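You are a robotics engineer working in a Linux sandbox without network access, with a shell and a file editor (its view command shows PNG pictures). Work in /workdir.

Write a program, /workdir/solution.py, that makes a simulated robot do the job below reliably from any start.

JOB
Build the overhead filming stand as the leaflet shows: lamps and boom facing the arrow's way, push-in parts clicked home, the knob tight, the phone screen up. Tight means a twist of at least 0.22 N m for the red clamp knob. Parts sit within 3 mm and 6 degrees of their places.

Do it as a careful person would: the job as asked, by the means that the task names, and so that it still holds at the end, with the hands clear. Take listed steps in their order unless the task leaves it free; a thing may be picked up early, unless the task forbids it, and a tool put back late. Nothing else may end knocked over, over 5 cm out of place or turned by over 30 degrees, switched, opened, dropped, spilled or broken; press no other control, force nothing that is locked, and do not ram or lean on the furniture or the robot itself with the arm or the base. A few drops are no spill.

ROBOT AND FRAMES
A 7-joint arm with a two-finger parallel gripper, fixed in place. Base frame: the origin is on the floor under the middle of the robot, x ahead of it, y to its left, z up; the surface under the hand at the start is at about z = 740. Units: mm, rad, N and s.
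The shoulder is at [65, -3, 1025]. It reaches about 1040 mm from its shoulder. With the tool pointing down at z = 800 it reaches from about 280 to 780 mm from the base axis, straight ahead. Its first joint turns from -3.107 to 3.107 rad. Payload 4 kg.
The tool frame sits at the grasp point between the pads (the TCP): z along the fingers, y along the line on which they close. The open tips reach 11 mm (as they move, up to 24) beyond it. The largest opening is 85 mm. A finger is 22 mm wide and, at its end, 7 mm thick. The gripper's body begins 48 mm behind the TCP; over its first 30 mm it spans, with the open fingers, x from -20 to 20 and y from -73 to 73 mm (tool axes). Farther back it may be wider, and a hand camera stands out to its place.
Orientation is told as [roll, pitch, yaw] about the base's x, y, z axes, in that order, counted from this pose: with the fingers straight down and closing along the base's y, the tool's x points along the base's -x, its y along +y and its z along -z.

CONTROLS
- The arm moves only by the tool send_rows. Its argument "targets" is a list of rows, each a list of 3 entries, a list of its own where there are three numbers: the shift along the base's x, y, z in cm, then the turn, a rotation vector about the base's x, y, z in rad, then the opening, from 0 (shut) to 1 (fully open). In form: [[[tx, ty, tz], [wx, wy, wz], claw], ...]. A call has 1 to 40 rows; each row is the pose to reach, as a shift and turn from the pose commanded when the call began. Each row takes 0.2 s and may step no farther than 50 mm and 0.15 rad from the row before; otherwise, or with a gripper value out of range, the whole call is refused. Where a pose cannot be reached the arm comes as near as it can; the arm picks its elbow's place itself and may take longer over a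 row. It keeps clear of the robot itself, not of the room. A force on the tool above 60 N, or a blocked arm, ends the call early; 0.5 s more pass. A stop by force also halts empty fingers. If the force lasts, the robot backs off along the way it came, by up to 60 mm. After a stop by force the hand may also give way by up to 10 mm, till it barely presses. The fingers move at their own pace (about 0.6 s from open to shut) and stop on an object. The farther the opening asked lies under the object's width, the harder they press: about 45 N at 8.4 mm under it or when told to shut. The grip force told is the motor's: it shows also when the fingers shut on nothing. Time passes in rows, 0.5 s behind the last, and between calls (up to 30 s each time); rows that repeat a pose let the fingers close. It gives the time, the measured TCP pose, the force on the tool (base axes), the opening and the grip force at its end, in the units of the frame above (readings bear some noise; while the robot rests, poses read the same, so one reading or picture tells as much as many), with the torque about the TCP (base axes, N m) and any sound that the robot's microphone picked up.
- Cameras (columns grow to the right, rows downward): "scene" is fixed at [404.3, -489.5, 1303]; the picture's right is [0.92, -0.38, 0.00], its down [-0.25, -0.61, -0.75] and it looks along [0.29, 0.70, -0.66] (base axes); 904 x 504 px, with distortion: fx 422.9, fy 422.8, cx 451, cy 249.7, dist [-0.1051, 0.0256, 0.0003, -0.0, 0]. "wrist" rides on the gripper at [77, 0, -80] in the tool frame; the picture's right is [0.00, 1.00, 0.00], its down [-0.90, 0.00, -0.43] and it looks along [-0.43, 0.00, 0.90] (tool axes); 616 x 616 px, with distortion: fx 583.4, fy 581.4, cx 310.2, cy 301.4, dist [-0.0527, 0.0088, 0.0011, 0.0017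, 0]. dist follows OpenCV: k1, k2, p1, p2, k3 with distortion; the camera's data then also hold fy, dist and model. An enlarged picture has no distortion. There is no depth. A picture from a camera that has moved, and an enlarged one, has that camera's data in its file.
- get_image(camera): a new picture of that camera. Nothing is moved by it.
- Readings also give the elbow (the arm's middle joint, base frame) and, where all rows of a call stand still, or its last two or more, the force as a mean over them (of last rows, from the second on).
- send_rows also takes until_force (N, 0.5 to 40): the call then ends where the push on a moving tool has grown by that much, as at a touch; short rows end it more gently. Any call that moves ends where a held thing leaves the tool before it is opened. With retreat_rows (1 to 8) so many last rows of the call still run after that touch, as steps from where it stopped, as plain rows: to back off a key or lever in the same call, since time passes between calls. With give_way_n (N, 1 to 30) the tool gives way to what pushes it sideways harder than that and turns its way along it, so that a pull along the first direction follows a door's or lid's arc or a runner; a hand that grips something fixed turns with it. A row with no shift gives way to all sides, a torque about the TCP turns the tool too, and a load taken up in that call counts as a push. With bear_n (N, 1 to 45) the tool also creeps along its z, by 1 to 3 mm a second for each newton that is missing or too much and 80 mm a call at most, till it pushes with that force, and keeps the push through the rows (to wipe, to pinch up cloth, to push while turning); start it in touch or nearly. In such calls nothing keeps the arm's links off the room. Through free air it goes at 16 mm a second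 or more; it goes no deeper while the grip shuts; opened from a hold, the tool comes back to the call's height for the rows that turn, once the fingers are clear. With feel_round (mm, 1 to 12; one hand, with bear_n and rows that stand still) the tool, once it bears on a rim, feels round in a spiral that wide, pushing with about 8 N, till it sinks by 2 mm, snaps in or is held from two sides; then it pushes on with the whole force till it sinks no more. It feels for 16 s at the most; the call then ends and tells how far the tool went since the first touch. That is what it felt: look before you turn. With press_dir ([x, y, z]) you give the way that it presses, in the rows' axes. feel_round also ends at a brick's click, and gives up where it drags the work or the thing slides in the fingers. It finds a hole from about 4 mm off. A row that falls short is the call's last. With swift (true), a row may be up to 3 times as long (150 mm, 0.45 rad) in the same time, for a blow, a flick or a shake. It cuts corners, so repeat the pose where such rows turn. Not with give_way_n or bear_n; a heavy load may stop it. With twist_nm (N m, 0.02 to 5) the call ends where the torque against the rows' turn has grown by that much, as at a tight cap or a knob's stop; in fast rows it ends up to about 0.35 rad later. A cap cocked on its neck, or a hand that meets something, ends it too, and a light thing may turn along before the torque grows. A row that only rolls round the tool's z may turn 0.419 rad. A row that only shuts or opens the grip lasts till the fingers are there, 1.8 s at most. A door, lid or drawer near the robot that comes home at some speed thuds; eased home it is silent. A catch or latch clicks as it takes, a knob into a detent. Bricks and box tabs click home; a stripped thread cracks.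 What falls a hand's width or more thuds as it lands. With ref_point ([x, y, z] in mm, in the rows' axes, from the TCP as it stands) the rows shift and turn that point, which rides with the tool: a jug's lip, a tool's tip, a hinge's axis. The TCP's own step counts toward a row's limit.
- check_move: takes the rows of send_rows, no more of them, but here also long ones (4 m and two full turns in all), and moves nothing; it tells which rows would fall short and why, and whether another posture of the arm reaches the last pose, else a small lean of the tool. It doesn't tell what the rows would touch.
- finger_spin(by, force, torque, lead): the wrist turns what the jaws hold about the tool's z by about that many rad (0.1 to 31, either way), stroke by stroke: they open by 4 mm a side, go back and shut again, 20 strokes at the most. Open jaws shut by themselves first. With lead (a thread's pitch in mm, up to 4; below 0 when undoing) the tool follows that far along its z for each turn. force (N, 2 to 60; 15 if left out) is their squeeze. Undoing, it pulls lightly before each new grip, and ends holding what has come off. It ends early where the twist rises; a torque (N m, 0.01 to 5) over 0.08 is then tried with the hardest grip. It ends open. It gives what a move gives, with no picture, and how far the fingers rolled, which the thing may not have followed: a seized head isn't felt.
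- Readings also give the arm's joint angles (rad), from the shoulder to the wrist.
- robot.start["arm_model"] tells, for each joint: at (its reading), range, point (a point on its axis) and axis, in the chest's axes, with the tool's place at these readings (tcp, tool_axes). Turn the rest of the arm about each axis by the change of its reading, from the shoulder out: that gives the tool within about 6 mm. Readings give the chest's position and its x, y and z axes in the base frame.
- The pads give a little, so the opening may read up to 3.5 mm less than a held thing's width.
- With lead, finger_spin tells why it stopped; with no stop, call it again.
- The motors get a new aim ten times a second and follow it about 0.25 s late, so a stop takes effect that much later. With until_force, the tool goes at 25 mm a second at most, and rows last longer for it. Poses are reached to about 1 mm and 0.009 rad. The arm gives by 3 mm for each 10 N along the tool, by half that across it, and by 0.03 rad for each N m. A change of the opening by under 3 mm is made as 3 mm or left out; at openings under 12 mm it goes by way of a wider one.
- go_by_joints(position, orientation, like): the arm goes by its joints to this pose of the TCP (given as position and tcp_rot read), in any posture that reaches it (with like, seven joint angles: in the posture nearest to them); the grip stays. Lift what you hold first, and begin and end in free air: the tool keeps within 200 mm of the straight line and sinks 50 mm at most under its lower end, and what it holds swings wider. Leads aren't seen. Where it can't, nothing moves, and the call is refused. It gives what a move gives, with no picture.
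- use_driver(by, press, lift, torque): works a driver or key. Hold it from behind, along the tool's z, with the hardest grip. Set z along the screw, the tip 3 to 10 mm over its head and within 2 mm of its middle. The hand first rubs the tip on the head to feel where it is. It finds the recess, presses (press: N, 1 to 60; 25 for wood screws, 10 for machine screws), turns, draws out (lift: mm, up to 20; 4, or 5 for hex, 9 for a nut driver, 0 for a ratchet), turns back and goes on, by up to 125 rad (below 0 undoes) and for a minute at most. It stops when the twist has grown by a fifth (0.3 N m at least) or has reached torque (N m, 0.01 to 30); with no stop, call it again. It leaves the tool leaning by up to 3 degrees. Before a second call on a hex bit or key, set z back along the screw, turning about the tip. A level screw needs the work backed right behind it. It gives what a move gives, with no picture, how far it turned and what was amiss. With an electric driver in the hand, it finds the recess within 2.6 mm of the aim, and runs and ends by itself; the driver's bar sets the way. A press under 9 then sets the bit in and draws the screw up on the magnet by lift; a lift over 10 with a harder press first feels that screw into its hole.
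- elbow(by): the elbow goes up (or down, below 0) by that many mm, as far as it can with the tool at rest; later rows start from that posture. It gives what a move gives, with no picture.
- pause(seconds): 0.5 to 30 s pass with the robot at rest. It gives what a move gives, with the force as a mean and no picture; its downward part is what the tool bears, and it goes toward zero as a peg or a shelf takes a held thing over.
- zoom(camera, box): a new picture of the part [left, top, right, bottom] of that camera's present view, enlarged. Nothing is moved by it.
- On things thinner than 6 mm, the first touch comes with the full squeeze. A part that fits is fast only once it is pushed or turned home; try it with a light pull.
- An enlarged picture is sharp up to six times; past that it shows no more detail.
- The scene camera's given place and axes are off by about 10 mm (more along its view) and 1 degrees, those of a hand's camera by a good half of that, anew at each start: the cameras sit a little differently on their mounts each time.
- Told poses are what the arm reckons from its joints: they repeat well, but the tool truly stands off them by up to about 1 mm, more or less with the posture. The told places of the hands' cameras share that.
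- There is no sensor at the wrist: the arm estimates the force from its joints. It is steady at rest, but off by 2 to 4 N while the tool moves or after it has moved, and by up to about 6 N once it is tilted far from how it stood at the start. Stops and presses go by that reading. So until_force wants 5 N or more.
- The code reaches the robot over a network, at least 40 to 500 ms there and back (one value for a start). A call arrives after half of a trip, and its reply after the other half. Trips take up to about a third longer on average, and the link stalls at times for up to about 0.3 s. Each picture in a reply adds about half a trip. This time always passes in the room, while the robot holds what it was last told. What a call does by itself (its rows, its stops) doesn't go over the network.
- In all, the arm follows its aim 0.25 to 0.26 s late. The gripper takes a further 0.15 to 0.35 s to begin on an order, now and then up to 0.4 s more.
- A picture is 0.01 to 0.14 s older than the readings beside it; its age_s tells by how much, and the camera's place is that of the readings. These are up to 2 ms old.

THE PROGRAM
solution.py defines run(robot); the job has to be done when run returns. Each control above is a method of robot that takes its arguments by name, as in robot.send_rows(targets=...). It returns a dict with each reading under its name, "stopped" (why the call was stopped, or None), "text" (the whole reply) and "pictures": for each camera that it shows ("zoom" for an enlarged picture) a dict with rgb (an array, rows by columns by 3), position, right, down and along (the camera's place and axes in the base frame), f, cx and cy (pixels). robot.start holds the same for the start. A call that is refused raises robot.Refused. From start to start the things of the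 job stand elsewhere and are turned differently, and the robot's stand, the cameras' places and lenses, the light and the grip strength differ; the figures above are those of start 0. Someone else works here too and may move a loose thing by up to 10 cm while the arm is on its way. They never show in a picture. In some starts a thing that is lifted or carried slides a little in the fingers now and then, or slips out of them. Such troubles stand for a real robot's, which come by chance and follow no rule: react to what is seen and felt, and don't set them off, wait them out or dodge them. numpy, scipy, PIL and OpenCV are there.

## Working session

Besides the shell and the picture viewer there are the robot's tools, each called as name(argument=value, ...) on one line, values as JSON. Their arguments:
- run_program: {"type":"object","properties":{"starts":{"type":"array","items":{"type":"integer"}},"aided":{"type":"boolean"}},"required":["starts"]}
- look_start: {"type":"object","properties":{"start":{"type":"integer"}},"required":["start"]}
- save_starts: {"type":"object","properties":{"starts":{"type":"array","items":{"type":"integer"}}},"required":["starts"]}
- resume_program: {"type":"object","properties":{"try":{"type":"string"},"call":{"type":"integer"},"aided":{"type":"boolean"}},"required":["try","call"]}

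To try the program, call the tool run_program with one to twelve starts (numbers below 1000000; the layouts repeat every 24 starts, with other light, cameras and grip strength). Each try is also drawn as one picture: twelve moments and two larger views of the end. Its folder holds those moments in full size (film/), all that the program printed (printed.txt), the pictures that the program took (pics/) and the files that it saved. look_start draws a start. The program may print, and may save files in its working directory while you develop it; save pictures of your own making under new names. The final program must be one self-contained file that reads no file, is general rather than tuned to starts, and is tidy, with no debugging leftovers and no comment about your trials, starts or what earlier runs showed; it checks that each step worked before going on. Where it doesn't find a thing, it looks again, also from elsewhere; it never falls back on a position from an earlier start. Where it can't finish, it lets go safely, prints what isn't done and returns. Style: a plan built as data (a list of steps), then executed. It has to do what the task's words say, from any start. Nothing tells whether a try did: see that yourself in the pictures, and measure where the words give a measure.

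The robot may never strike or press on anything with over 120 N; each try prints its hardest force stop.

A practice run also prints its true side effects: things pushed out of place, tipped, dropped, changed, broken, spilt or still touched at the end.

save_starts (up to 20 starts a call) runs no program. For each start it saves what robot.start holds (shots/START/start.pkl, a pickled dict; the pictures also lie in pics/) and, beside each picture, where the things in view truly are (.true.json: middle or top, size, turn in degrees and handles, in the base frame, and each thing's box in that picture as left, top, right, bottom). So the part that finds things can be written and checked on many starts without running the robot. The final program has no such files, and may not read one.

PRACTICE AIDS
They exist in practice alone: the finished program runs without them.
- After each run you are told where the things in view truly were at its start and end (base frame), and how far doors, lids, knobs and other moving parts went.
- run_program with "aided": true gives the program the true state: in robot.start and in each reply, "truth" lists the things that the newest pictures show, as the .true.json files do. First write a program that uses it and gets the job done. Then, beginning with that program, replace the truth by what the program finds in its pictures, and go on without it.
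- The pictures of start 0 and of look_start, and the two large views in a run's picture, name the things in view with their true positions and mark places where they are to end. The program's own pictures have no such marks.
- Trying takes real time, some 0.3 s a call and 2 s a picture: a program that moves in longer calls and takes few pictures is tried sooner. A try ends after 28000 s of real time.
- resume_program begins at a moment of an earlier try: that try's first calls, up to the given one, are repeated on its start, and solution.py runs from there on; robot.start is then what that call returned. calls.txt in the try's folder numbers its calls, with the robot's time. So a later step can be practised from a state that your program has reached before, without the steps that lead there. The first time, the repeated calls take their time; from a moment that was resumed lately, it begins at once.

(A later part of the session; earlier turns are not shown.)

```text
  [100] locate cradle m 0.75 d [-0.27 -0.17  0.11] [0.1 0.  0. ] at [ 488.95 -132.4   776.36] rpy [174.8  12.4  89.7]
  grasp None
  park cradle None
trouble: no way to take the cradle
  [101] locate cradle m 0.75 d [-0.14  0.03  0.23] [ 0.  0. -0.] at [ 488.81 -132.37  776.59] rpy [174.8  12.4  89.7]
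  grasp None
  park cradle None
trouble: no way to take the cradle
  [102] locate cradle m 0.72 d [ 0.3  -0.14 -0.68] [-0.2  0.  -0. ] at [ 489.11 -132.5   775.91] rpy [174.9  12.5  89.6]
  grasp None
  park cradle None
trouble: no way to take the cradle
not done: cradle, phone

start 3: the program ran to its end; ended at 946 s after 480 calls; force stops 0; side effects: none; picture: runs/018_start3/film.png
truly, at the start (base frame, mm): steel counterweight middle [587.0, -70.0, 756.0], turned -48.0 degrees; steel counterweight middle [509.0, 138.0, 754.0], turned 95.0 degrees; wooden boom middle [740.0, -204.0, 776.0], turned -90.0 degrees; red phone middle [605.0, -285.0, 762.0], turned -90.0 degrees; small fill lamp middle [711.0, 262.0, 795.0], turned -148.0 degrees; small fill lamp middle [759.0, 369.0, 786.0], turned 162.0 degrees; small microphone middle [680.0, 193.0, 791.0], turned -159.0 degrees; square column middle [740.0, 89.0, 833.0], turned 69.0 degrees; red clamp knob middle [379.0, 142.0, 747.0], turned -77.0 degrees; yellow phone cradle middle [605.0, -180.0, 762.0], turned -90.0 degrees; blue iron foot middle [625.0, 43.0, 769.0], turned -90.0 degrees; filming stand parts board middle [645.0, 5.0, 756.0], turned -90.0 degrees
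truly, at the end (base frame, mm): steel counterweight middle [626.0, 101.0, 929.0], turned -28.0 degrees; steel counterweight middle [626.0, 101.0, 943.0], turned 99.0 degrees; wooden boom middle [626.0, 12.0, 929.0], turned -90.0 degrees; red phone middle [625.0, -68.0, 931.0], turned -90.0 degrees; small fill lamp middle [671.0, -1.0, 808.0], turned -90.0 degrees; small fill lamp middle [581.0, 0.0, 808.0], turned -90.0 degrees; small microphone middle [583.0, 84.0, 804.0], turned -162.0 degrees; square column middle [626.0, 35.0, 845.0], turned 90.0 degrees; red clamp knob middle [626.0, 35.0, 929.0], turned -4.0 degrees; yellow phone cradle middle [625.0, -68.0, 922.0], turned -90.0 degrees; blue iron foot middle [626.0, 44.0, 769.0], turned -90.0 degrees
-0.  0.  0.] at [626.11 -69.15 913.92] rpy [  0.3   0.  -90.2]
  [89] host boom m 0.29 d [ 0.35 -0.06 -0.1 ] [ 0.  0. -0.] at [626.77  34.76 903.75] rpy [  0.3   0.2 -90.2]
  misfit 0.33 2.51 0.0
      > 445 t 877.8 {'until_force': 7} F [-1.2, -2.3, 2.4] Mz 0.08 gap 0.0 p [627.0, -68.0, 952.6] stopped in row 5: force; 
      > 446 t 880.8 {'bear_n': 13} F [-1.3, -5.0, 12.3] Mz 0.05 gap 0.0 p [626.9, -67.9, 952.2] 
  pressed 13 -3.47 4 0
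      > 447 t 883.9 {'bear_n': 17} F [-0.3, -5.8, 16.7] Mz 0.06 gap 0.0 p [626.8, -67.8, 952.1] 
  pressed 17 -3.57 4 0
      > 448 t 886.9 {'bear_n': 21} F [0.9, -5.9, 20.9] Mz 0.1 gap 0.0 p [626.7, -68.1, 951.3] heard: snap
  pressed 21 -4.37 5 0
  [90] inspect cradle m 0.64 d [-0.8  -0.47 -2.19] [-0.9  0.5 -0.3] at [625.68 -69.25 911.59] rpy [ -0.2  -0.8 -90.4]
  [91] stand boom m 0.65 d [-0.36  0.1  -0.18] [-0.1 -0.1 -0.2] at [626.41  34.86 903.57] rpy [  0.4   0.  -90.3]
  result 0.11 0.11 0.02
STEP 9 phone after call 454 t 898.0 wall 2117 cpu 69 {'send_rows': 1661, 'get_image': 161, 'zoom': 81}
  [92] locate phone m 0.75 d [ 0.5  -0.17 -0.05] [-0.  0. -0.] at [ 605.98 -285.77  758.59] rpy [ -0.   -0.  -90.1]
  grasp cost 0.00 w 58 skew 0.00 open 78.0 grip [ 0.    0.   17.26] rpy [  0.  -0. -90.]
  [93] before grasp phone m 0.91 d [ 0.41 -0.2   1.05] [ 0.  -0.2  0. ] at [ 606.39 -285.97  759.64] rpy [  0.2   0.  -90. ]
  [94] in hand phone m 0.86 d [ 0.48 -0.59 -0.03] [-0.3  0.5  0. ] at [ 625.68 -104.41  975.17] rpy [ -0.6  -1.  -90.3]
  [95] host cradle m 0.79 d [ 0.22 -0.26  0.45] [ 0.  -0.   0.1] at [625.9  -69.51 912.05] rpy [ -0.1  -0.8 -90.3]
  [96] in hand phone m 0.85 d [ 0.09 -0.    0.09] [-0.2 -0.2  0. ] at [626.11 -68.74 939.75] rpy [  0.   -1.  -90.3]
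  [97] host cradle m 0.77 d [ 0.13 -0.01  0.42] [0. 0. 0.] at [626.03 -69.52 912.46] rpy [ -0.2  -0.8 -90.3]
  lowered -0.27
  [98] in hand phone m 0.86 d [-0.02  0.02 -0.03] [0.1 0.1 0. ] at [626.5  -69.63 929.31] rpy [ -0.   -0.7 -90.3]
  [99] host cradle m 0.75 d [ 0.21 -0.37  0.04] [ 0. -0.  0.] at [626.24 -69.89 912.5 ] rpy [ -0.1  -0.8 -90.3]
  misfit 0.22 -0.18 0.0
  [100] inspect phone m 0.77 d [-0.79  0.02 -1.46] [ 0.3  0.6 -0.4] at [625.85 -69.04 927.71] rpy [ -0.6  -0.5 -90.6]
  [101] stand cradle m 0.67 d [-0.74  0.67 -0.86] [ 0.2  0.2 -0.2] at [625.51 -69.22 911.64] rpy [ -0.4  -0.6 -90.5]
  [102] stand boom m 0.57 d [-0.12 -0.08  0.02] [-0.1  0.1 -0.1] at [626.28  34.78 903.59] rpy [  0.2  -0.1 -90.4]
  result 0.25 -0.93 0.01
the stand is built

start 4: the program ran to its end; ended at 943 s after 470 calls; force stops 0; side effects: none; picture: runs/018_start4/film.png
truly, at the start (base frame, mm): steel counterweight middle [552.0, 116.0, 756.0], turned -58.0 degrees; steel counterweight middle [474.0, 98.0, 756.0], turned 21.0 degrees; wooden boom middle [637.0, -145.0, 776.0], turned -169.0 degrees; red phone middle [555.0, -335.0, 762.0], turned -90.0 degrees; small fill lamp middle [701.0, 201.0, 795.0], turned 30.0 degrees; small fill lamp middle [732.0, 283.0, 786.0], turned 154.0 degrees; small microphone middle [701.0, -71.0, 791.0], turned 42.0 degrees; square column middle [701.0, 25.0, 833.0], turned -122.0 degrees; red clamp knob middle [472.0, 187.0, 756.0], turned -116.0 degrees; yellow phone cradle middle [442.0, -169.0, 752.0], turned 17.0 degrees; blue iron foot middle [575.0, -7.0, 769.0], turned -90.0 degrees; filming stand parts board middle [595.0, -45.0, 756.0], turned -90.0 degrees
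truly, at the end (base frame, mm): steel counterweight middle [578.0, 52.0, 943.0], turned -42.0 degrees; steel counterweight middle [578.0, 50.0, 929.0], turned 16.0 degrees; wooden boom middle [575.0, -39.0, 929.0], turned -92.0 degrees; red phone middle [572.0, -119.0, 931.0], turned -92.0 degrees; small fill lamp middle [621.0, -51.0, 808.0], turned -90.0 degrees; small fill lamp middle [531.0, -51.0, 808.0], turned -90.0 degrees; small microphone middle [533.0, 33.0, 804.0], turned 54.0 degrees; square column middle [576.0, -15.0, 845.0], turned -92.0 degrees; red clamp knob middle [576.0, -15.0, 929.0], turned -37.0 degrees; yellow phone cradle middle [573.0, -119.0, 922.0], turned 88.0 degrees; blue iron foot middle [576.0, -7.0, 769.0], turned -90.0 degrees
rpy [  0.7   0.1 -91.6]
  lowered 2.71
  [91] in hand cradle m 0.78 d [-0.01  0.    0.03] [-0.  0. -0.] at [ 573.14 -119.66  914.04] rpy [  0.7  -0.1 -91.7]
  [92] host boom m 0.29 d [-0.21  0.01  0.1 ] [0.  0.  0.1] at [576.11 -15.46 903.45] rpy [  0.7   0.1 -91.5]
  misfit 0.29 2.8 0.0
      > 436 t 881.9 {'bear_n': 13} F [-2.3, -0.6, 13.8] Mz 0.13 gap 0.0 p [572.9, -117.8, 951.2] 
  pressed 13 -4.66 5 1
      > 437 t 884.9 {'bear_n': 17} F [-2.8, -0.7, 18.5] Mz 0.05 gap 0.0 p [573.0, -117.6, 951.1] 
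  pressed 17 -4.76 5 1
      > 438 t 887.9 {'bear_n': 21} F [-2.7, -2.6, 21.8] Mz 0.21 gap 0.0 p [572.8, -117.9, 950.0] heard: snap
  pressed 21 -5.86 6 1
  [93] inspect cradle m 0.63 d [-0.41  0.79 -2.51] [-0.   0.7 -0.1] at [ 572.79 -118.46  911.46] rpy [ -0.   -0.2 -91.8]
  [94] stand boom m 0.67 d [ 0.39  0.49 -0.45] [-0.1 -0.5 -0.3] at [576.7  -14.98 902.9 ] rpy [  1.2   0.  -91.8]
  result 0.61 0.59 0.02
STEP 9 phone after call 444 t 898.3 wall 2143 cpu 74 {'send_rows': 1679, 'get_image': 168, 'zoom': 75}
  [95] locate phone m 0.67 d [ 0.63 -0.69 -1.6 ] [-0.   0.  -0.1] at [ 556.19 -335.33  758.41] rpy [ -0.   0. -90.]
  grasp cost 0.00 w 58 skew 0.00 open 78.0 grip [ 0.    0.   17.26] rpy [  0.  -0. -90.]
  [96] before grasp phone m 0.89 d [ 0.08 -0.26  1.03] [ 0.  -0.2 -0. ] at [ 556.27 -335.58  759.44] rpy [  0.2   0.1 -90. ]
  [97] in hand phone m 0.86 d [-0.2  -0.34 -0.16] [-0.3  0.2 -0. ] at [ 571.49 -153.49  975.07] rpy [ -0.3  -0.5 -92. ]
  [98] host cradle m 0.77 d [ 0.21 -1.17  0.09] [ 0. -0. -0.] at [ 573.   -119.63  911.54] rpy [ -0.   -0.1 -91.8]
  [99] in hand phone m 0.85 d [0.06 0.01 0.06] [-0.  -0.1  0.1] at [ 572.99 -119.1   938.91] rpy [  0.1  -0.2 -91.7]
  [100] host cradle m 0.75 d [0.09 0.15 0.25] [-0.  -0.   0.1] at [ 573.09 -119.48  911.79] rpy [ -0.   -0.1 -91.8]
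  lowered -0.26
  [101] in hand phone m 0.88 d [ 0.07  0.01 -0.02] [ 0.  -0.1 -0. ] at [ 572.89 -119.32  928.51] rpy [  0.   -0.  -91.8]
  [102] host cradle m 0.73 d [-0.21 -0.22  0.2 ] [ 0. -0. -0.] at [ 572.88 -119.7   911.99] rpy [ -0.   -0.1 -91.8]
  misfit 0.34 -0.48 0.0
  [103] inspect phone m 0.78 d [ 0.03 -0.02 -1.  ] [ 0.   0.1 -0.1] at [ 572.96 -118.66  927.51] rpy [ -0.1   0.1 -91.9]
  [104] stand cradle m 0.67 d [ 0.1   0.81 -0.65] [-0.  -0.1  0. ] at [ 572.98 -118.88  911.34] rpy [  0.1  -0.2 -91.8]
  [105] stand boom m 0.59 d [ 0.23  0.   -0.12] [ 0.  -0.1 -0. ] at [576.94 -14.97 902.78] rpy [  1.2   0.  -91.9]
  result 0.17 -0.83 0.01
the stand is built

start 5: the program ran to its end; ended at 974 s after 426 calls; force stops 0; side effects: none; picture: runs/018_start5/film.png
truly, at the start (base frame, mm): steel counterweight middle [535.0, 186.0, 756.0], turned 33.0 degrees; steel counterweight middle [387.0, 209.0, 747.0], turned 87.0 degrees; wooden boom middle [749.0, -9.0, 776.0], turned -78.0 degrees; red phone middle [605.0, -285.0, 762.0], turned -90.0 degrees; small fill lamp middle [687.0, 242.0, 795.0], turned -55.0 degrees; small fill lamp middle [781.0, 272.0, 786.0], turned 91.0 degrees; small microphone middle [759.0, -149.0, 791.0], turned 171.0 degrees; square column middle [661.0, -58.0, 833.0], turned -84.0 degrees; red clamp knob middle [400.0, 128.0, 747.0], turned 157.0 degrees; yellow phone cradle middle [584.0, -151.0, 761.0], turned -169.0 degrees; filming stand parts board middle [645.0, 5.0, 756.0], turned -90.0 degrees; blue iron foot middle [625.0, 43.0, 769.0], turned -90.0 degrees
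truly, at the end (base frame, mm): steel counterweight middle [625.0, 101.0, 929.0], turned 26.0 degrees; steel counterweight middle [625.0, 101.0, 943.0], turned 99.0 degrees; wooden boom middle [624.0, 12.0, 929.0], turned -90.0 degrees; red phone middle [624.0, -68.0, 931.0], turned -90.0 degrees; small fill lamp middle [670.0, -1.0, 808.0], turned -90.0 degrees; small fill lamp middle [580.0, 0.0, 808.0], turned -90.0 degrees; small microphone middle [582.0, 84.0, 804.0], turned 162.0 degrees; square column middle [625.0, 35.0, 845.0], turned -90.0 degrees; red clamp knob middle [625.0, 35.0, 929.0], turned -130.0 degrees; yellow phone cradle middle [624.0, -68.0, 922.0], turned -90.0 degrees; blue iron foot middle [625.0, 44.0, 769.0], turned -90.0 degrees
] at [624.89  35.11 903.29] rpy [  0.6   0.2 -90.4]
  lowered 2.49
  [89] in hand cradle m 0.79 d [-0.01  0.    0.02] [-0.  0. -0.] at [623.53 -69.17 913.5 ] rpy [  0.3   0.3 -90.4]
  [90] host boom m 0.24 d [-0.12 -0.1  -0.08] [0.  0.  0.1] at [624.77  35.01 903.2 ] rpy [  0.6   0.2 -90.3]
  misfit 0.61 2.59 0.01
      > 392 t 904.5 {'bear_n': 13} F [-1.8, -1.7, 14.0] Mz 0.12 gap 0.0 p [624.4, -68.6, 951.4] 
  pressed 13 -3.92 4 0
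      > 393 t 907.7 {'bear_n': 17} F [-1.3, -2.5, 17.7] Mz 0.13 gap 0.0 p [624.3, -68.3, 951.3] 
  pressed 17 -4.02 4 0
      > 394 t 910.9 {'bear_n': 21} F [-0.2, -3.2, 21.4] Mz 0.12 gap 0.0 p [624.0, -68.8, 950.4] heard: snap
  pressed 21 -4.92 5 0
  [91] inspect cradle m 0.67 d [-1.2  -0.93 -2.72] [-0.2  0.5 -0.2] at [622.7  -70.1  910.71] rpy [ -0.2   0.1 -90.5]
  [92] stand boom m 0.65 d [-0.85 -1.38 -0.99] [-0.4 -0.1 -0.3] at [624.03  33.73 902.3 ] rpy [  0.7  -0.2 -90.7]
  result 0.14 0.01 0.02
STEP 9 phone after call 400 t 922.7 wall 2076 cpu 68 {'send_rows': 1699, 'get_image': 173, 'zoom': 87}
  [93] locate phone m 0.75 d [0.43 0.31 0.67] [-0.   0.   0.1] at [ 603.36 -286.29  758.38] rpy [ -0.    0.  -90.1]
  grasp cost 0.00 w 58 skew 0.00 open 78.0 grip [ 0.    0.   17.26] rpy [  0.  -0. -90.]
  [94] before grasp phone m 0.87 d [ 0.76  0.8  -0.16] [-0.1  0.2  0. ] at [ 604.12 -285.48  758.22] rpy [ -0.2  -0.1 -90. ]
  [95] in hand phone m 0.84 d [-0.09  0.37 -0.06] [ 0.   0.2 -0. ] at [ 622.17 -104.89  974.55] rpy [ -0.4   0.3 -90.6]
  [96] host cradle m 0.82 d [ 0.07  0.74 -0.24] [-0.   0.  -0.1] at [622.76 -69.36 910.47] rpy [ -0.2   0.1 -90.6]
  [97] in hand phone m 0.82 d [ 0.04 -0.    0.07] [-0.2 -0.1  0. ] at [622.67 -69.48 938.07] rpy [ -0.2  -0.1 -90.5]
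  [98] host cradle m 0.78 d [ 0.09 -0.    0.21] [-0.  0. -0.] at [622.86 -69.37 910.68] rpy [ -0.2   0.1 -90.6]
  lowered -0.13
  [99] in hand phone m 0.84 d [ 0.1   0.02 -0.  ] [ 0.1 -0.2  0. ] at [622.93 -69.35 927.36] rpy [ -0.2  -0.1 -90.5]
  [100] host cradle m 0.80 d [-0.15 -0.07 -0.05] [-0.   0.   0.1] at [622.71 -69.43 910.63] rpy [ -0.2   0.  -90.5]
  misfit 0.2 -0.27 0.0
  [101] inspect phone m 0.82 d [-0.83 -1.38 -0.26] [ 0.1  0.2 -0.2] at [622.57 -70.52 927.28] rpy [ -0.3  -0.1 -90.7]
  [102] stand cradle m 0.66 d [-0.13 -0.93  0.53] [-0.3 -0.1 -0. ] at [622.58 -70.36 911.16] rpy [ -0.1  -0.3 -90.5]
  [103] stand boom m 0.55 d [-0.19  0.01  0.28] [0. 0. 0.] at [623.84  33.74 902.58] rpy [  0.7  -0.2 -90.7]
  result 0.24 -0.88 0.01
the stand is built

start 6: the program ran to its end; ended at 873 s after 404 calls; force stops 0; side effects: none; picture: runs/018_start6/film.png
truly, at the start (base frame, mm): steel counterweight middle [224.0, -407.0, 753.0], turned -38.0 degrees; steel counterweight middle [323.0, -453.0, 756.0], turned 157.0 degrees; wooden boom middle [31.0, -646.0, 776.0], turned -178.0 degrees; red phone middle [-235.0, -505.0, 762.0], turned -180.0 degrees; small fill lamp middle [413.0, -639.0, 786.0], turned 0.0 degrees; small fill lamp middle [357.0, -653.0, 795.0], turned -97.0 degrees; small microphone middle [263.0, -668.0, 791.0], turned -39.0 degrees; square column middle [196.0, -547.0, 833.0], turned -12.0 degrees; red clamp knob middle [304.0, -546.0, 756.0], turned 35.0 degrees; yellow phone cradle middle [-117.0, -409.0, 760.0], turned 35.0 degrees
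truly, at the end (base frame, mm): steel counterweight middle [152.0, -527.0, 943.0], turned -39.0 degrees; steel counterweight middle [151.0, -526.0, 929.0], turned 149.0 degrees; wooden boom middle [62.0, -526.0, 929.0], turned 180.0 degrees; red phone middle [-18.0, -527.0, 931.0], turned 180.0 degrees; small fill lamp middle [50.0, -481.0, 808.0], turned 180.0 degrees; small fill lamp middle [50.0, -571.0, 808.0], turned 180.0 degrees; small microphone middle [134.0, -483.0, 804.0], turned -36.0 degrees; square column middle [86.0, -526.0, 845.0], turned 0.0 degrees; red clamp knob middle [86.0, -526.0, 929.0], turned 117.0 degrees; yellow phone cradle middle [-18.0, -526.0, 922.0], turned 0.0 degrees; blue iron foot middle [94.0, -526.0, 769.0], turned 180.0 degrees
-526.93  903.48] rpy [  0.3   0.2 179.8]
  lowered 3.02
  [85] in hand cradle m 0.81 d [-0.01 -0.01  0.  ] [0. 0. 0.] at [ -17.65 -526.8   914.14] rpy [  0.2   0.3 179.8]
  [86] host boom m 0.36 d [0.02 0.13 0.06] [ 0. -0.  0.] at [  86.53 -526.89  903.54] rpy [  0.3   0.2 179.8]
  misfit 0.28 3.01 0.0
      > 370 t 804.1 {'bear_n': 13} F [-1.4, 2.6, 13.5] Mz 0.14 gap 0.0 p [-18.5, -525.9, 951.7] 
  pressed 13 -4.28 4 0
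      > 371 t 807.2 {'bear_n': 17} F [-2.0, 3.9, 18.5] Mz 0.17 gap 0.0 p [-18.2, -525.9, 951.7] 
  pressed 17 -4.28 4 0
      > 372 t 810.3 {'bear_n': 21} F [-2.9, 4.3, 22.2] Mz 0.18 gap 0.0 p [-18.3, -525.7, 950.5] heard: snap
  pressed 21 -5.48 5 0
  [87] inspect cradle m 0.69 d [ 0.82 -0.31 -2.91] [ 0.1  0.4 -0. ] at [ -17.32 -526.85  911.18] rpy [ -0.   -0.2 179.8]
  [88] stand boom m 0.78 d [ 0.07 -0.01 -0.13] [0.  0.1 0.1] at [  86.6  -526.9   903.41] rpy [  0.2   0.2 180. ]
  result 0.11 0.04 0.01
STEP 9 phone after call 378 t 821.8 wall 1916 cpu 66 {'send_rows': 1497, 'get_image': 155, 'zoom': 79}
  [89] locate phone m 0.78 d [ 0.2  -0.42 -0.42] [-0.  0. -0.] at [-234.13 -506.38  758.16] rpy [  0.  -0. 180.]
  grasp cost 0.00 w 58 skew 0.00 open 78.0 grip [ 0.    0.   17.26] rpy [  0.  -0. -90.]
  [90] before grasp phone m 0.92 d [0.16 0.15 0.97] [-0.3 -0.   0. ] at [-233.96 -506.23  759.12] rpy [  0.3   0.  180. ]
  [91] in hand phone m 0.87 d [ 0.13 -0.14 -0.04] [ 0.4 -0.3 -0. ] at [ -52.02 -526.83  974.82] rpy [ -0.6   0.  179.8]
  [92] host cradle m 0.81 d [ 0.2   0.05 -0.03] [-0.  0.  0.] at [ -17.12 -526.79  911.15] rpy [ -0.   -0.2 179.8]
  [93] in hand phone m 0.85 d [ 0.01 -0.02  0.02] [-0.  -0.2  0. ] at [ -17.4  -526.83  938.93] rpy [ -0.1   0.2 179.8]
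  [94] host cradle m 0.81 d [-0.16  0.09  0.48] [-0.  0. -0.] at [ -17.27 -526.7   911.63] rpy [  0.   -0.2 179.8]
  lowered -0.21
  [95] in hand phone m 0.87 d [ 0.   -0.11  0.01] [-0.2 -0.1  0. ] at [ -17.1  -527.16  928.15] rpy [  0.1  -0.  179.8]
  [96] host cradle m 0.80 d [-0.2   0.15 -0.09] [-0. -0.  0.] at [ -17.48 -526.55  911.53] rpy [  0.   -0.2 179.8]
  misfit 0.7 -0.38 0.0
  [97] inspect phone m 0.82 d [ 0.62 -0.28 -0.41] [ 0.1  0.1 -0.1] at [ -17.04 -527.31  928.02] rpy [ -0.   -0.2 179.7]
  [98] stand cradle m 0.70 d [ 0.1  -0.37  0.05] [-0. -0.  0.] at [ -17.38 -526.92  911.59] rpy [  0.   -0.2 179.8]
  [99] stand boom m 0.66 d [ 0.04 -0.05  0.21] [ 0.1 -0.1  0. ] at [  86.64 -526.94  903.62] rpy [  0.1   0.2 180. ]
  result 0.5 -0.56 0.0
the stand is built

start 7: the program ran to its end; ended at 1265 s after 590 calls; force stops 0; side effects: none; picture: runs/018_start7/film.png
truly, at the start (base frame, mm): steel counterweight middle [518.0, 270.0, 756.0], turned 102.0 degrees; steel counterweight middle [445.0, 151.0, 747.0], turned 24.0 degrees; wooden boom middle [690.0, -204.0, 776.0], turned -90.0 degrees; red phone middle [555.0, -285.0, 762.0], turned -90.0 degrees; small fill lamp middle [670.0, 344.0, 795.0], turned -11.0 degrees; small fill lamp middle [719.0, 295.0, 795.0], turned 169.0 degrees; small microphone middle [706.0, 54.0, 791.0], turned -65.0 degrees; square column middle [629.0, 174.0, 833.0], turned -10.0 degrees; red clamp knob middle [394.0, 266.0, 747.0], turned 80.0 degrees; yellow phone cradle middle [447.0, -156.0, 752.0], turned 48.0 degrees; blue iron foot middle [575.0, 43.0, 769.0], turned -90.0 degrees; filming stand parts board middle [595.0, 5.0, 756.0], turned -90.0 degrees
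truly, at the end (base frame, mm): steel counterweight middle [518.0, 270.0, 756.0], turned 102.0 degrees; steel counterweight middle [445.0, 151.0, 747.0], turned 24.0 degrees; wooden boom middle [574.0, 12.0, 929.0], turned -90.0 degrees; red phone middle [555.0, -285.0, 762.0], turned -90.0 degrees; small fill lamp middle [619.0, -1.0, 808.0], turned -90.0 degrees; small fill lamp middle [529.0, 0.0, 808.0], turned -90.0 degrees; small microphone middle [532.0, 84.0, 804.0], turned -58.0 degrees; square column middle [574.0, 36.0, 845.0], turned 0.0 degrees; red clamp knob middle [574.0, 36.0, 929.0], turned 167.0 degrees; yellow phone cradle middle [447.0, -156.0, 752.0], turned 48.0 degrees; blue iron foot middle [574.0, 44.0, 769.0], turned -90.0 degrees
 phon [ 556 -285  763] t0; knob MISSING; weig [518 271 757] t0; weig [445 152 747] t4
trouble: no knob was found
  [60] search for ['knob'] in 9 views
  found knob 1 0.0 [782.   106.   747.83]
  [61] search for ['knob'] in 17 views
  found knob 1 0.0 [ 619.4  -888.43  744.44]
  found knob 2 0.24 [785.53 -76.65 769.  ]
  found knob 8 0.43 [778.42 -68.28 760.56]
  survey crad [ 448 -155  753] t0; phon [ 556 -285  763] t0; knob [778 -68 761] t103; weig [518 271 757] t0; weig [445 152 747] t4
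  [62] locate knob m 0.30 d [0.4  0.23 4.85] [11.5 -7.   2.3] at [785.64 -68.33 766.96] rpy [-130.8   59.8   49.9]
  [63] search for ['knob'] in 4 views
  found knob 1 0.0 [774.   118.   747.83]
  found knob 2 0.16 [780.49 -58.57 767.79]
  found knob 8 0.31 [784.74 -80.66 774.09]
  seek crad [ 448 -155  753] t0; phon [ 556 -285  763] t0; knob MISSING; weig [518 271 757] t0; weig [445 152 747] t4
  [64] search for ['knob'] in 9 views
  found knob 1 0.0 [786.   110.   747.83]
  [65] search for ['knob'] in 17 views
  found knob 1 0.1 [967.74 148.21 750.26]
  found knob 2 0.23 [786.07 -59.61 773.04]
  found knob 8 0.36 [779.44 -66.2  762.85]
  survey crad [ 448 -155  753] t0; phon [ 556 -285  763] t0; knob MISSING; weig [518 271 757] t0; weig [445 152 747] t4
  [66] search for ['knob'] in 9 views
  found knob 1 0.0 [782.   110.   747.83]
  [67] search for ['knob'] in 17 views
  found knob 1 0.1 [965.85 148.38 748.15]
  found knob 2 0.22 [785.01 -75.37 769.11]
  found knob 8 0.35 [779.24 -64.3  763.23]
  survey crad [ 448 -155  753] t0; phon [ 556 -285  763] t0; knob MISSING; weig [518 271 757] t0; weig [445 152 747] t4
trouble: no knob was found
  [68] search for ['knob'] in 9 views
  found knob 1 0.0 [782.   106.   747.83]
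  [69] search for ['knob'] in 17 views
  found knob 1 0.0 [786.   110.   747.83]
  found knob 2 0.34 [779.01 -64.97 763.32]
  found knob 8 0.34 [779.07 -65.66 763.16]
  survey crad [ 448 -155  753] t0; phon [ 556 -285  763] t0; knob MISSING; weig [518 271 757] t0; weig [445 152 747] t4
trouble: no knob was found
  [70] search for ['knob'] in 9 views
  found knob 1 0.0 [782.   106.   747.83]
  [71] search for ['knob'] in 17 views
  found knob 1 0.1 [966.02 148.23 748.14]
  found knob 2 0.23 [785.7  -63.22 772.54]
  found knob 8 0.42 [779.28 -67.22 762.13]
  survey crad [ 448 -155  753] t0; phon [ 556 -285  763] t0; knob MISSING; weig [518 271 757] t0; weig [445 152 747] t4
trouble: no knob was found
not done: knob, lower weight, upper weight, cradle, phone

start 8: the program ran to its end; ended at 913 s after 439 calls; force stops 0; side effects: none; picture: runs/018_start8/film.png
truly, at the start (base frame, mm): steel counterweight middle [520.0, 58.0, 756.0], turned -76.0 degrees; steel counterweight middle [514.0, 173.0, 756.0], turned 23.0 degrees; wooden boom middle [690.0, -304.0, 776.0], turned -90.0 degrees; red phone middle [555.0, -385.0, 762.0], turned -90.0 degrees; small fill lamp middle [696.0, 267.0, 786.0], turned 160.0 degrees; small fill lamp middle [715.0, 172.0, 795.0], turned -38.0 degrees; small microphone middle [722.0, 48.0, 791.0], turned 5.0 degrees; square column middle [691.0, 114.0, 833.0], turned 12.0 degrees; red clamp knob middle [599.0, 175.0, 756.0], turned 93.0 degrees; yellow phone cradle middle [448.0, -215.0, 752.0], turned 36.0 degrees; blue iron foot middle [575.0, -57.0, 769.0], turned -90.0 degrees; filming stand parts board middle [595.0, -95.0, 756.0], turned -90.0 degrees
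truly, at the end (base frame, mm): steel counterweight middle [576.0, 1.0, 943.0], turned -50.0 degrees; steel counterweight middle [576.0, 1.0, 929.0], turned 25.0 degrees; wooden boom middle [576.0, -88.0, 929.0], turned -90.0 degrees; red phone middle [576.0, -168.0, 931.0], turned -91.0 degrees; small fill lamp middle [621.0, -100.0, 808.0], turned -90.0 degrees; small fill lamp middle [531.0, -100.0, 808.0], turned -90.0 degrees; small microphone middle [533.0, -16.0, 804.0], turned -6.0 degrees; square column middle [576.0, -65.0, 845.0], turned 0.0 degrees; red clamp knob middle [576.0, -65.0, 929.0], turned 174.0 degrees; yellow phone cradle middle [576.0, -168.0, 922.0], turned 90.0 degrees; blue iron foot middle [576.0, -56.0, 769.0], turned -90.0 degrees
6.89 -167.16  913.47] rpy [  0.9  -0.1 -90. ]
  [89] host boom m 0.28 d [ 0.09 -0.61 -0.09] [0.  0.  0.2] at [576.79 -63.58 902.63] rpy [  0.8   0.1 -90. ]
  misfit 0.64 2.9 0.0
      > 401 t 833.9 {'until_force': 7} F [0.2, 0.1, -0.2] Mz 0.13 gap 0.0 p [575.3, -168.6, 951.7] stopped in row 5: force; 
      > 402 t 836.9 {'bear_n': 13} F [-0.9, -1.8, 13.8] Mz 0.14 gap 0.0 p [575.4, -168.5, 951.3] 
  pressed 13 -3.83 4 0
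      > 403 t 839.9 {'bear_n': 17} F [-0.4, -2.9, 16.3] Mz 0.16 gap 0.0 p [575.6, -168.4, 951.3] 
  pressed 17 -3.83 4 0
      > 404 t 843.0 {'bear_n': 21} F [-1.3, -3.9, 21.1] Mz 0.26 gap 0.0 p [575.6, -168.7, 950.6] heard: snap
  pressed 21 -4.53 5 0
  [90] inspect cradle m 0.65 d [-0.05  0.8  -2.05] [ 0.   1.1 -0.2] at [ 576.49 -167.01  911.19] rpy [ -0.1  -0.2 -90.3]
  [91] stand boom m 0.67 d [ 0.33 -0.44  0.55] [0.2 0.1 0.1] at [577.03 -63.41 903.27] rpy [  0.8   0.3 -90.1]
  result 0.54 0.4 0.02
STEP 9 phone after call 411 t 854.5 wall 2030 cpu 77 {'send_rows': 1572, 'get_image': 161, 'zoom': 79}
  [92] locate phone m 0.73 d [ 0.44 -0.08 -0.33] [-0. -0. -0.] at [ 556.12 -383.54  758.13] rpy [ -0.   0. -90.]
  grasp cost 0.00 w 58 skew 0.00 open 78.0 grip [-0.   -0.   17.26] rpy [ 0. -0. 90.]
  [93] before grasp phone m 0.94 d [-0.23 -0.21  1.36] [ 0.1  0.1 -0. ] at [ 555.89 -383.75  759.49] rpy [ -0.1   0.1 -90. ]
  [94] in hand phone m 0.93 d [-0.69 -0.1  -0.08] [ 0.   0.  -0.1] at [ 575.51 -132.53  974.61] rpy [  0.1  -0.2 -90.1]
  [95] host cradle m 0.82 d [-0.29 -0.63  0.26] [-0. -0. -0.] at [ 576.19 -167.64  911.45] rpy [ -0.1  -0.2 -90.3]
  [96] in hand phone m 0.92 d [0.05 0.01 0.07] [ 0.1 -0.2  0. ] at [ 576.13 -167.32  938.76] rpy [  0.3  -0.2 -90.1]
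  [97] host cradle m 0.85 d [-0.29  0.01  0.62] [ 0. -0.  0.] at [ 575.91 -167.63  912.07] rpy [ -0.1  -0.2 -90.3]
  lowered -0.24
  [98] in hand phone m 0.94 d [-0.09 -0.02  0.03] [-0.1  0.2 -0. ] at [ 575.92 -167.58  929.03] rpy [ -0.1  -0.1 -90.1]
  [99] host cradle m 0.82 d [ 0.21 -0.1   0.16] [ 0.  0. -0.] at [ 576.12 -167.73  912.23] rpy [ -0.1  -0.2 -90.3]
  misfit 0.26 -0.2 0.0
  [100] inspect phone m 0.79 d [ 1.53  1.86 -1.08] [ 0.4 -0.2 -0.3] at [ 576.68 -166.43  927.78] rpy [  0.1   0.2 -90.5]
  [101] stand cradle m 0.64 d [ 0.36  0.99 -0.69] [ 0.2 -0.3  0.2] at [ 576.48 -166.74  911.54] rpy [  0.2   0.  -90.1]
  [102] stand boom m 0.58 d [ 0.08  0.04 -0.17] [ 0.1 -0.3  0.1] at [577.11 -63.37 903.09] rpy [  1.    0.3 -90. ]
  result 0.41 -0.76 0.01
the stand is built

start 9: the program ran to its end; ended at 263 s after 122 calls; force stops 0; side effects: none; picture: runs/018_start9/film.png
truly, at the start (base frame, mm): steel counterweight middle [517.0, 260.0, 756.0], turned 130.0 degrees; steel counterweight middle [431.0, 209.0, 747.0], turned -14.0 degrees; wooden boom middle [690.0, -204.0, 776.0], turned -90.0 degrees; red phone middle [555.0, -285.0, 762.0], turned -90.0 degrees; small fill lamp middle [610.0, 297.0, 759.0], turned 149.0 degrees; small fill lamp middle [597.0, 544.0, 750.0], turned 106.0 degrees; small microphone middle [721.0, 189.0, 791.0], turned 99.0 degrees; square column middle [691.0, 29.0, 833.0], turned 66.0 degrees; red clamp knob middle [458.0, 128.0, 754.0], turned 73.0 degrees; yellow phone cradle middle [446.0, -167.0, 752.0], turned 25.0 degrees; filming stand parts board middle [595.0, 5.0, 756.0], turned -90.0 degrees; blue iron foot middle [575.0, 43.0, 769.0], turned -90.0 degrees
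truly, at the end (base frame, mm): steel counterweight middle [517.0, 260.0, 756.0], turned 130.0 degrees; steel counterweight middle [431.0, 209.0, 747.0], turned -14.0 degrees; wooden boom middle [690.0, -204.0, 776.0], turned -90.0 degrees; red phone middle [555.0, -285.0, 762.0], turned -90.0 degrees; small fill lamp middle [610.0, 297.0, 759.0], turned 149.0 degrees; small fill lamp middle [597.0, 544.0, 750.0], turned 106.0 degrees; small microphone middle [532.0, 83.0, 804.0], turned 105.0 degrees; square column middle [691.0, 29.0, 833.0], turned 66.0 degrees; red clamp knob middle [339.0, 324.0, 747.0], turned 61.0 degrees; yellow phone cradle middle [446.0, -167.0, 752.0], turned 25.0 degrees; blue iron foot middle [575.0, 43.0, 769.0], turned -90.0 degrees
e after call 50 t 108.5 wall 380 cpu 51 {'send_rows': 129, 'get_image': 44, 'zoom': 14}
  ahead cradle 0.16
  ahead boom 0.0
  ahead phone 0.0
  ahead knob inf
  [3] locate knob m 0.65 d [ 0.65 -0.43 -0.12] [-1.2 -3.4 -0.2] at [460.78 127.68 748.27] rpy [ -8.3 -27.3  12.8]
  park knob cost 0.77 w 40.6 skew 0.05 open 65.11495558718636 grip [ 5.95 -1.89 26.72] rpy [  2.7 -16.2 135.9]
  [4] before grasp knob m 0.58 d [-0.12 -0.04  0.29] [0.5 0.6 0.1] at [460.66 127.64 748.57] rpy [ -7.6 -26.9  12.6]
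      > 63 t 153.6 {'until_force': 6} F [3.2, 2.3, -0.6] Mz 0.26 gap 40.3 p [343.7, 320.1, 770.1] stopped in row 5: force; 
  ahead weight 0.0
  ahead weight 0.02
  [5] locate microphone m 0.67 d [ 0.79  0.07 -0.67] [ 0.   0.  96.1] at [720.21 188.99 749.18] rpy [ 0.  -0.  -5.8]
  grasp cost 0.06 w 24 skew 0.00 open 44.0 grip [-0.   -0.   84.66] rpy [ 0.  0. 45.]
  [6] before grasp microphone m 0.58 d [-0.08  0.13 -0.2 ] [ 0.1 -0.2 -0. ] at [720.13 189.13 748.98] rpy [  0.2   0.1 -95.8]
  [7] in hand microphone m 0.72 d [ 0.68  0.15 -0.62] [-0.2 -0.3 -0. ] at [531.41  83.4  814.68] rpy [  0.3  -0.1 -90.2]
  [8] host foot m 0.84 d [-0.04 -0.08 -0.15] [ 0.  -0.   0.1] at [573.75  43.13 749.9 ] rpy [ -0.1   0.1 -89.9]
  [9] in hand microphone m 0.73 d [ 0.1   0.02 -0.24] [-0.2 -0.1 -0.1] at [530.72  83.22 778.85] rpy [ -0.1  -0.1 -89.8]
  [10] host foot m 0.86 d [ 0.17 -0.22 -0.02] [ 0. -0.  0.] at [573.92  42.91 749.88] rpy [ -0.1   0.1 -89.9]
  lowered -0.66
  [11] in hand microphone m 0.77 d [-0.62 -0.75 -0.16] [-0.8  0.5 -0.1] at [530.97  82.52 762.26] rpy [ -0.5  -0.5 -89.8]
  [12] host foot m 0.85 d [-0.11  0.09 -0.17] [-0. -0.  0.] at [573.82  43.   749.71] rpy [ -0.1   0.1 -89.9]
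  misfit 0.43 -0.59 0.01
      > 92 t 205.5 {'until_force': 7} F [0.3, -1.0, -1.0] Mz 0.12 gap 0.0 p [533.9, 83.5, 870.9] stopped in row 5: force; 
      > 93 t 208.5 {'bear_n': 13} F [-2.4, -1.1, 13.8] Mz 0.08 gap 0.0 p [533.7, 83.5, 869.7] heard: snap
  pressed 13 -1.41 1 0
  [13] inspect microphone m 0.74 d [-0.54  0.33 -0.72] [ 0.7 -0.2 -2.2] at [530.93  82.92 761.5 ] rpy [ -0.3   0.2 -92.1]
  result 0.18 -1.35 0.0
STEP 1 left lamp after call 100 t 223.4 wall 597 cpu 57 {'send_rows': 308, 'get_image': 65, 'zoom': 20}
  ahead knob 0.0
trouble: no place to look from
trouble: no place to look from
trouble: no place to look from
trouble: no place to look from
trouble: no place to look from
not done: left lamp, right lamp, column, boom, knob, lower weight, upper weight, cradle, phone

start 10: the program ran to its end; ended at 1980 s after 761 calls; force stops 0; side effects: none; picture: runs/018_start10/film.png
truly, at the start (base frame, mm): steel counterweight middle [447.0, 107.0, 751.0], turned 87.0 degrees; steel counterweight middle [398.0, 208.0, 747.0], turned -123.0 degrees; wooden boom middle [696.0, -142.0, 776.0], turned 97.0 degrees; red phone middle [555.0, -385.0, 762.0], turned -90.0 degrees; small fill lamp middle [684.0, 164.0, 795.0], turned -93.0 degrees; small fill lamp middle [738.0, 185.0, 786.0], turned 145.0 degrees; small microphone middle [696.0, 45.0, 791.0], turned 96.0 degrees; square column middle [712.0, 104.0, 833.0], turned 85.0 degrees; red clamp knob middle [600.0, 164.0, 756.0], turned -37.0 degrees; yellow phone cradle middle [541.0, -232.0, 761.0], turned 45.0 degrees
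truly, at the end (base frame, mm): steel counterweight middle [576.0, 1.0, 943.0], turned 94.0 degrees; steel counterweight middle [577.0, 1.0, 929.0], turned -137.0 degrees; wooden boom middle [575.0, -89.0, 929.0], turned -91.0 degrees; red phone middle [575.0, -168.0, 931.0], turned -90.0 degrees; small fill lamp middle [530.0, -100.0, 808.0], turned -91.0 degrees; small fill lamp middle [620.0, -101.0, 808.0], turned -91.0 degrees; small microphone middle [533.0, -16.0, 804.0], turned 99.0 degrees; square column middle [576.0, -65.0, 845.0], turned 90.0 degrees; red clamp knob middle [576.0, -65.0, 929.0], turned 54.0 degrees; yellow phone cradle middle [575.0, -169.0, 922.0], turned 89.0 degrees; blue iron foot middle [576.0, -57.0, 769.0], turned -90.0 degrees
.23  0.04] [-0.1 -0.  -0.2] at [576.62 -64.89 903.2 ] rpy [  0.7   0.  -90.6]
  result 0.37 -0.03 0.02
STEP 9 phone after call 686 t 1764.6 wall 4728 cpu 1202 {'send_rows': 3055, 'get_image': 246, 'zoom': 99}
  [147] locate phone m 0.44 d [-1.37 -0.27  2.17] [-1.9  0.  -2.8] at [ 813.55 -116.53  801.74] rpy [ 59.2   0.5 -90.6]
  grasp None
  park phone None
trouble: no way to take the phone
  [148] locate phone m 0.52 d [ 6.09  2.83 -8.82] [ 7.2  1.8 13.3] at [ 819.64 -113.7   792.92] rpy [ 58.1   7.7 -77.4]
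  grasp None
  park phone None
trouble: no way to take the phone
  [149] locate phone m 0.40 d [-7.26 -3.38 14.39] [-11.2  -1.5 -19.7] at [ 812.38 -117.09  807.3 ] rpy [ 59.1  -3.4 -97.1]
  [150] search for ['phone'] in 4 views
  found phone 1 0.38 [794.9  -28.07 767.99]
  found phone 2 0.11 [ 792.67 -175.44  798.13]
  found phone 8 0.37 [ 803.78 -272.61  796.51]
  seek phon MISSING
  [151] search for ['phone'] in 9 views
  found phone 1 0.7 [ 555.54 -384.5   763.31]
  survey phon [ 556 -385  763] t0
  [152] locate phone m 0.75 d [ 0.89 -1.02 -1.62] [-0. -0.  0.] at [ 556.43 -385.52  757.49] rpy [  0.  -0. -90.]
  grasp cost 0.00 w 58 skew 0.00 open 78.0 grip [ 0.    0.   17.26] rpy [  0.  -0. -90.]
  [153] before grasp phone m 0.84 d [-0.09 -0.33  2.14] [ 0.1 -0.  -0. ] at [ 556.34 -385.85  759.63] rpy [  0.    0.1 -90. ]
  [154] in hand phone m 0.86 d [ 0.23 -0.68  0.01] [-0.   0.3 -0.1] at [ 574.84 -204.14  975.03] rpy [ -0.6  -0.2 -91.1]
  [155] host cradle m 0.80 d [-0.02 -0.34  0.52] [ 0.  -0.   0.2] at [ 575.04 -169.39  911.61] rpy [ -0.3  -0.5 -90.9]
  [156] in hand phone m 0.85 d [ 0.05  0.02 -0.  ] [-0.  -0.2  0. ] at [ 575.21 -169.55  938.84] rpy [ -0.   -0.5 -91. ]
  [157] host cradle m 0.81 d [ 0.35 -0.41  0.45] [ 0.  -0.   0.1] at [ 575.39 -169.81  912.06] rpy [ -0.3  -0.5 -90.8]
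  lowered -0.42
  [158] in hand phone m 0.87 d [0.07 0.   0.11] [-0.  -0.1 -0. ] at [ 575.58 -169.38  928.89] rpy [ -0.1  -0.1 -90.5]
  [159] host cradle m 0.79 d [ 0.08 -0.1   0.1 ] [ 0. -0. -0.] at [ 575.47 -169.9   912.16] rpy [ -0.2  -0.5 -90.8]
  misfit 0.4 -0.27 0.01
  [160] inspect phone m 0.83 d [-0.35  0.44 -1.14] [-0.   0.2 -0.2] at [ 575.17 -168.55  927.61] rpy [ -0.3  -0.2 -90.7]
  [161] stand cradle m 0.69 d [-0.58  0.8  -0.92] [ 0.1  0.2 -0.3] at [ 574.89 -169.1   911.24] rpy [ -0.5  -0.4 -91.1]
  [162] stand boom m 0.61 d [-0.08  0.03  0.1 ] [0.1 0.1 0. ] at [576.53 -64.85 903.3 ] rpy [  0.7   0.1 -90.6]
  result 0.47 -0.62 0.01
the stand is built

start 11: the program ran to its end; ended at 935 s after 436 calls; force stops 0; side effects: none; picture: runs/018_start11/film.png
truly, at the start (base frame, mm): steel counterweight middle [471.0, 178.0, 756.0], turned -107.0 degrees; steel counterweight middle [543.0, 240.0, 756.0], turned -162.0 degrees; wooden boom middle [708.0, -206.0, 776.0], turned -84.0 degrees; red phone middle [555.0, -285.0, 762.0], turned -90.0 degrees; small fill lamp middle [618.0, 243.0, 795.0], turned 122.0 degrees; small fill lamp middle [678.0, 363.0, 786.0], turned -73.0 degrees; small microphone middle [664.0, -53.0, 791.0], turned -76.0 degrees; square column middle [600.0, -59.0, 833.0], turned 111.0 degrees; red clamp knob middle [345.0, 179.0, 747.0], turned -109.0 degrees; yellow phone cradle middle [492.0, -174.0, 761.0], turned 110.0 degrees
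truly, at the end (base frame, mm): steel counterweight middle [576.0, 101.0, 943.0], turned -113.0 degrees; steel counterweight middle [576.0, 101.0, 929.0], turned -161.0 degrees; wooden boom middle [576.0, 11.0, 929.0], turned -90.0 degrees; red phone middle [575.0, -68.0, 931.0], turned -91.0 degrees; small fill lamp middle [621.0, -1.0, 808.0], turned -90.0 degrees; small fill lamp middle [531.0, -1.0, 808.0], turned -90.0 degrees; small microphone middle [533.0, 83.0, 804.0], turned -73.0 degrees; square column middle [576.0, 35.0, 845.0], turned 90.0 degrees; red clamp knob middle [576.0, 35.0, 929.0], turned -38.0 degrees; yellow phone cradle middle [575.0, -69.0, 922.0], turned 89.0 degrees; blue iron foot middle [576.0, 43.0, 769.0], turned -90.0 degrees
0.01 -0.02  0.03] [-0. -0.  0.] at [575.68 -68.64 912.4 ] rpy [  0.3  -0.  -90.5]
  [86] host boom m 0.31 d [-0.38  1.52 -0.04] [0.  0.  0.1] at [576.3   35.19 902.91] rpy [  0.2  -0.1 -90.1]
  misfit 0.46 1.32 0.01
      > 401 t 864.2 {'until_force': 7} F [0.7, 0.4, 1.9] Mz 0.16 gap 0.0 p [575.2, -67.8, 952.0] stopped in row 5: force; 
      > 402 t 867.4 {'bear_n': 13} F [-0.1, -2.0, 14.1] Mz 0.18 gap 0.0 p [575.2, -67.6, 951.6] 
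  pressed 13 -2.79 4 0
      > 403 t 870.5 {'bear_n': 17} F [0.8, -1.5, 16.9] Mz 0.15 gap 0.0 p [575.1, -67.6, 951.5] 
  pressed 17 -2.89 4 0
      > 404 t 873.6 {'bear_n': 21} F [0.7, -2.9, 20.9] Mz 0.13 gap 0.0 p [575.1, -67.7, 950.5] heard: snap
  pressed 21 -3.89 5 0
  [87] inspect cradle m 0.67 d [ 0.27 -1.31 -0.82] [-0.5  0.4 -0.1] at [575.64 -69.5  911.68] rpy [ -0.1  -0.4 -90.7]
  [88] stand boom m 0.59 d [-0.01 -0.85  0.17] [-0.1 -0.  -0.3] at [576.28  34.34 903.08] rpy [  0.3  -0.2 -90.3]
  result 0.13 0.22 0.01
STEP 9 phone after call 410 t 885.3 wall 2169 cpu 74 {'send_rows': 1740, 'get_image': 165, 'zoom': 78}
  [89] locate phone m 0.76 d [ 1.11 -0.34 -1.1 ] [-0.  0. -0.] at [ 556.44 -285.84  758.61] rpy [ -0.  -0. -90.]
  grasp cost 0.00 w 58 skew 0.00 open 78.0 grip [ 0.    0.   17.26] rpy [  0.  -0. -90.]
  [90] before grasp phone m 0.85 d [-0.25  0.86  0.38] [-0.2 -0.2  0. ] at [ 556.2  -284.98  758.99] rpy [  0.2  -0.2 -90. ]
  [91] in hand phone m 0.84 d [0.35 0.41 0.16] [0.  0.5 0.1] at [ 575.62 -103.61  975.16] rpy [ -0.4  -0.4 -90.7]
  [92] host cradle m 0.79 d [ 0.24  0.83 -0.19] [-0.  -0.   0.1] at [575.89 -68.67 911.49] rpy [ -0.1  -0.4 -90.6]
  [93] in hand phone m 0.84 d [0.04 0.01 0.03] [ 0.  -0.1  0. ] at [575.81 -69.04 939.02] rpy [ -0.3  -0.4 -90.7]
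  [94] host cradle m 0.82 d [0.03 0.1  0.08] [ 0.  0. -0.] at [575.92 -68.58 911.57] rpy [ -0.1  -0.4 -90.6]
  lowered -0.15
  [95] in hand phone m 0.86 d [0.09 0.01 0.02] [ 0.  -0.2  0. ] at [576.06 -68.36 928.42] rpy [ -0.   -0.2 -90.7]
  [96] host cradle m 0.80 d [ 0.17 -0.44  0.18] [ 0. -0.  0.] at [576.09 -69.02 911.75] rpy [ -0.1  -0.4 -90.6]
  misfit 0.55 -0.32 0.0
  [97] inspect phone m 0.80 d [-0.25 -0.67  0.08] [ 0.2  0.1 -0.1] at [575.38 -68.4  928.53] rpy [ -0.1   0.1 -90.8]
  [98] stand cradle m 0.68 d [-0.46 -0.04  0.49] [ 0.1 -0.1 -0. ] at [575.63 -69.06 912.23] rpy [  0.   -0.3 -90.6]
  [99] stand boom m 0.53 d [-0.2   0.05  0.19] [0.1 0.2 0.1] at [576.08  34.39 903.27] rpy [  0.1  -0.1 -90.3]
  result 0.64 -0.71 0.01
the stand is built
```

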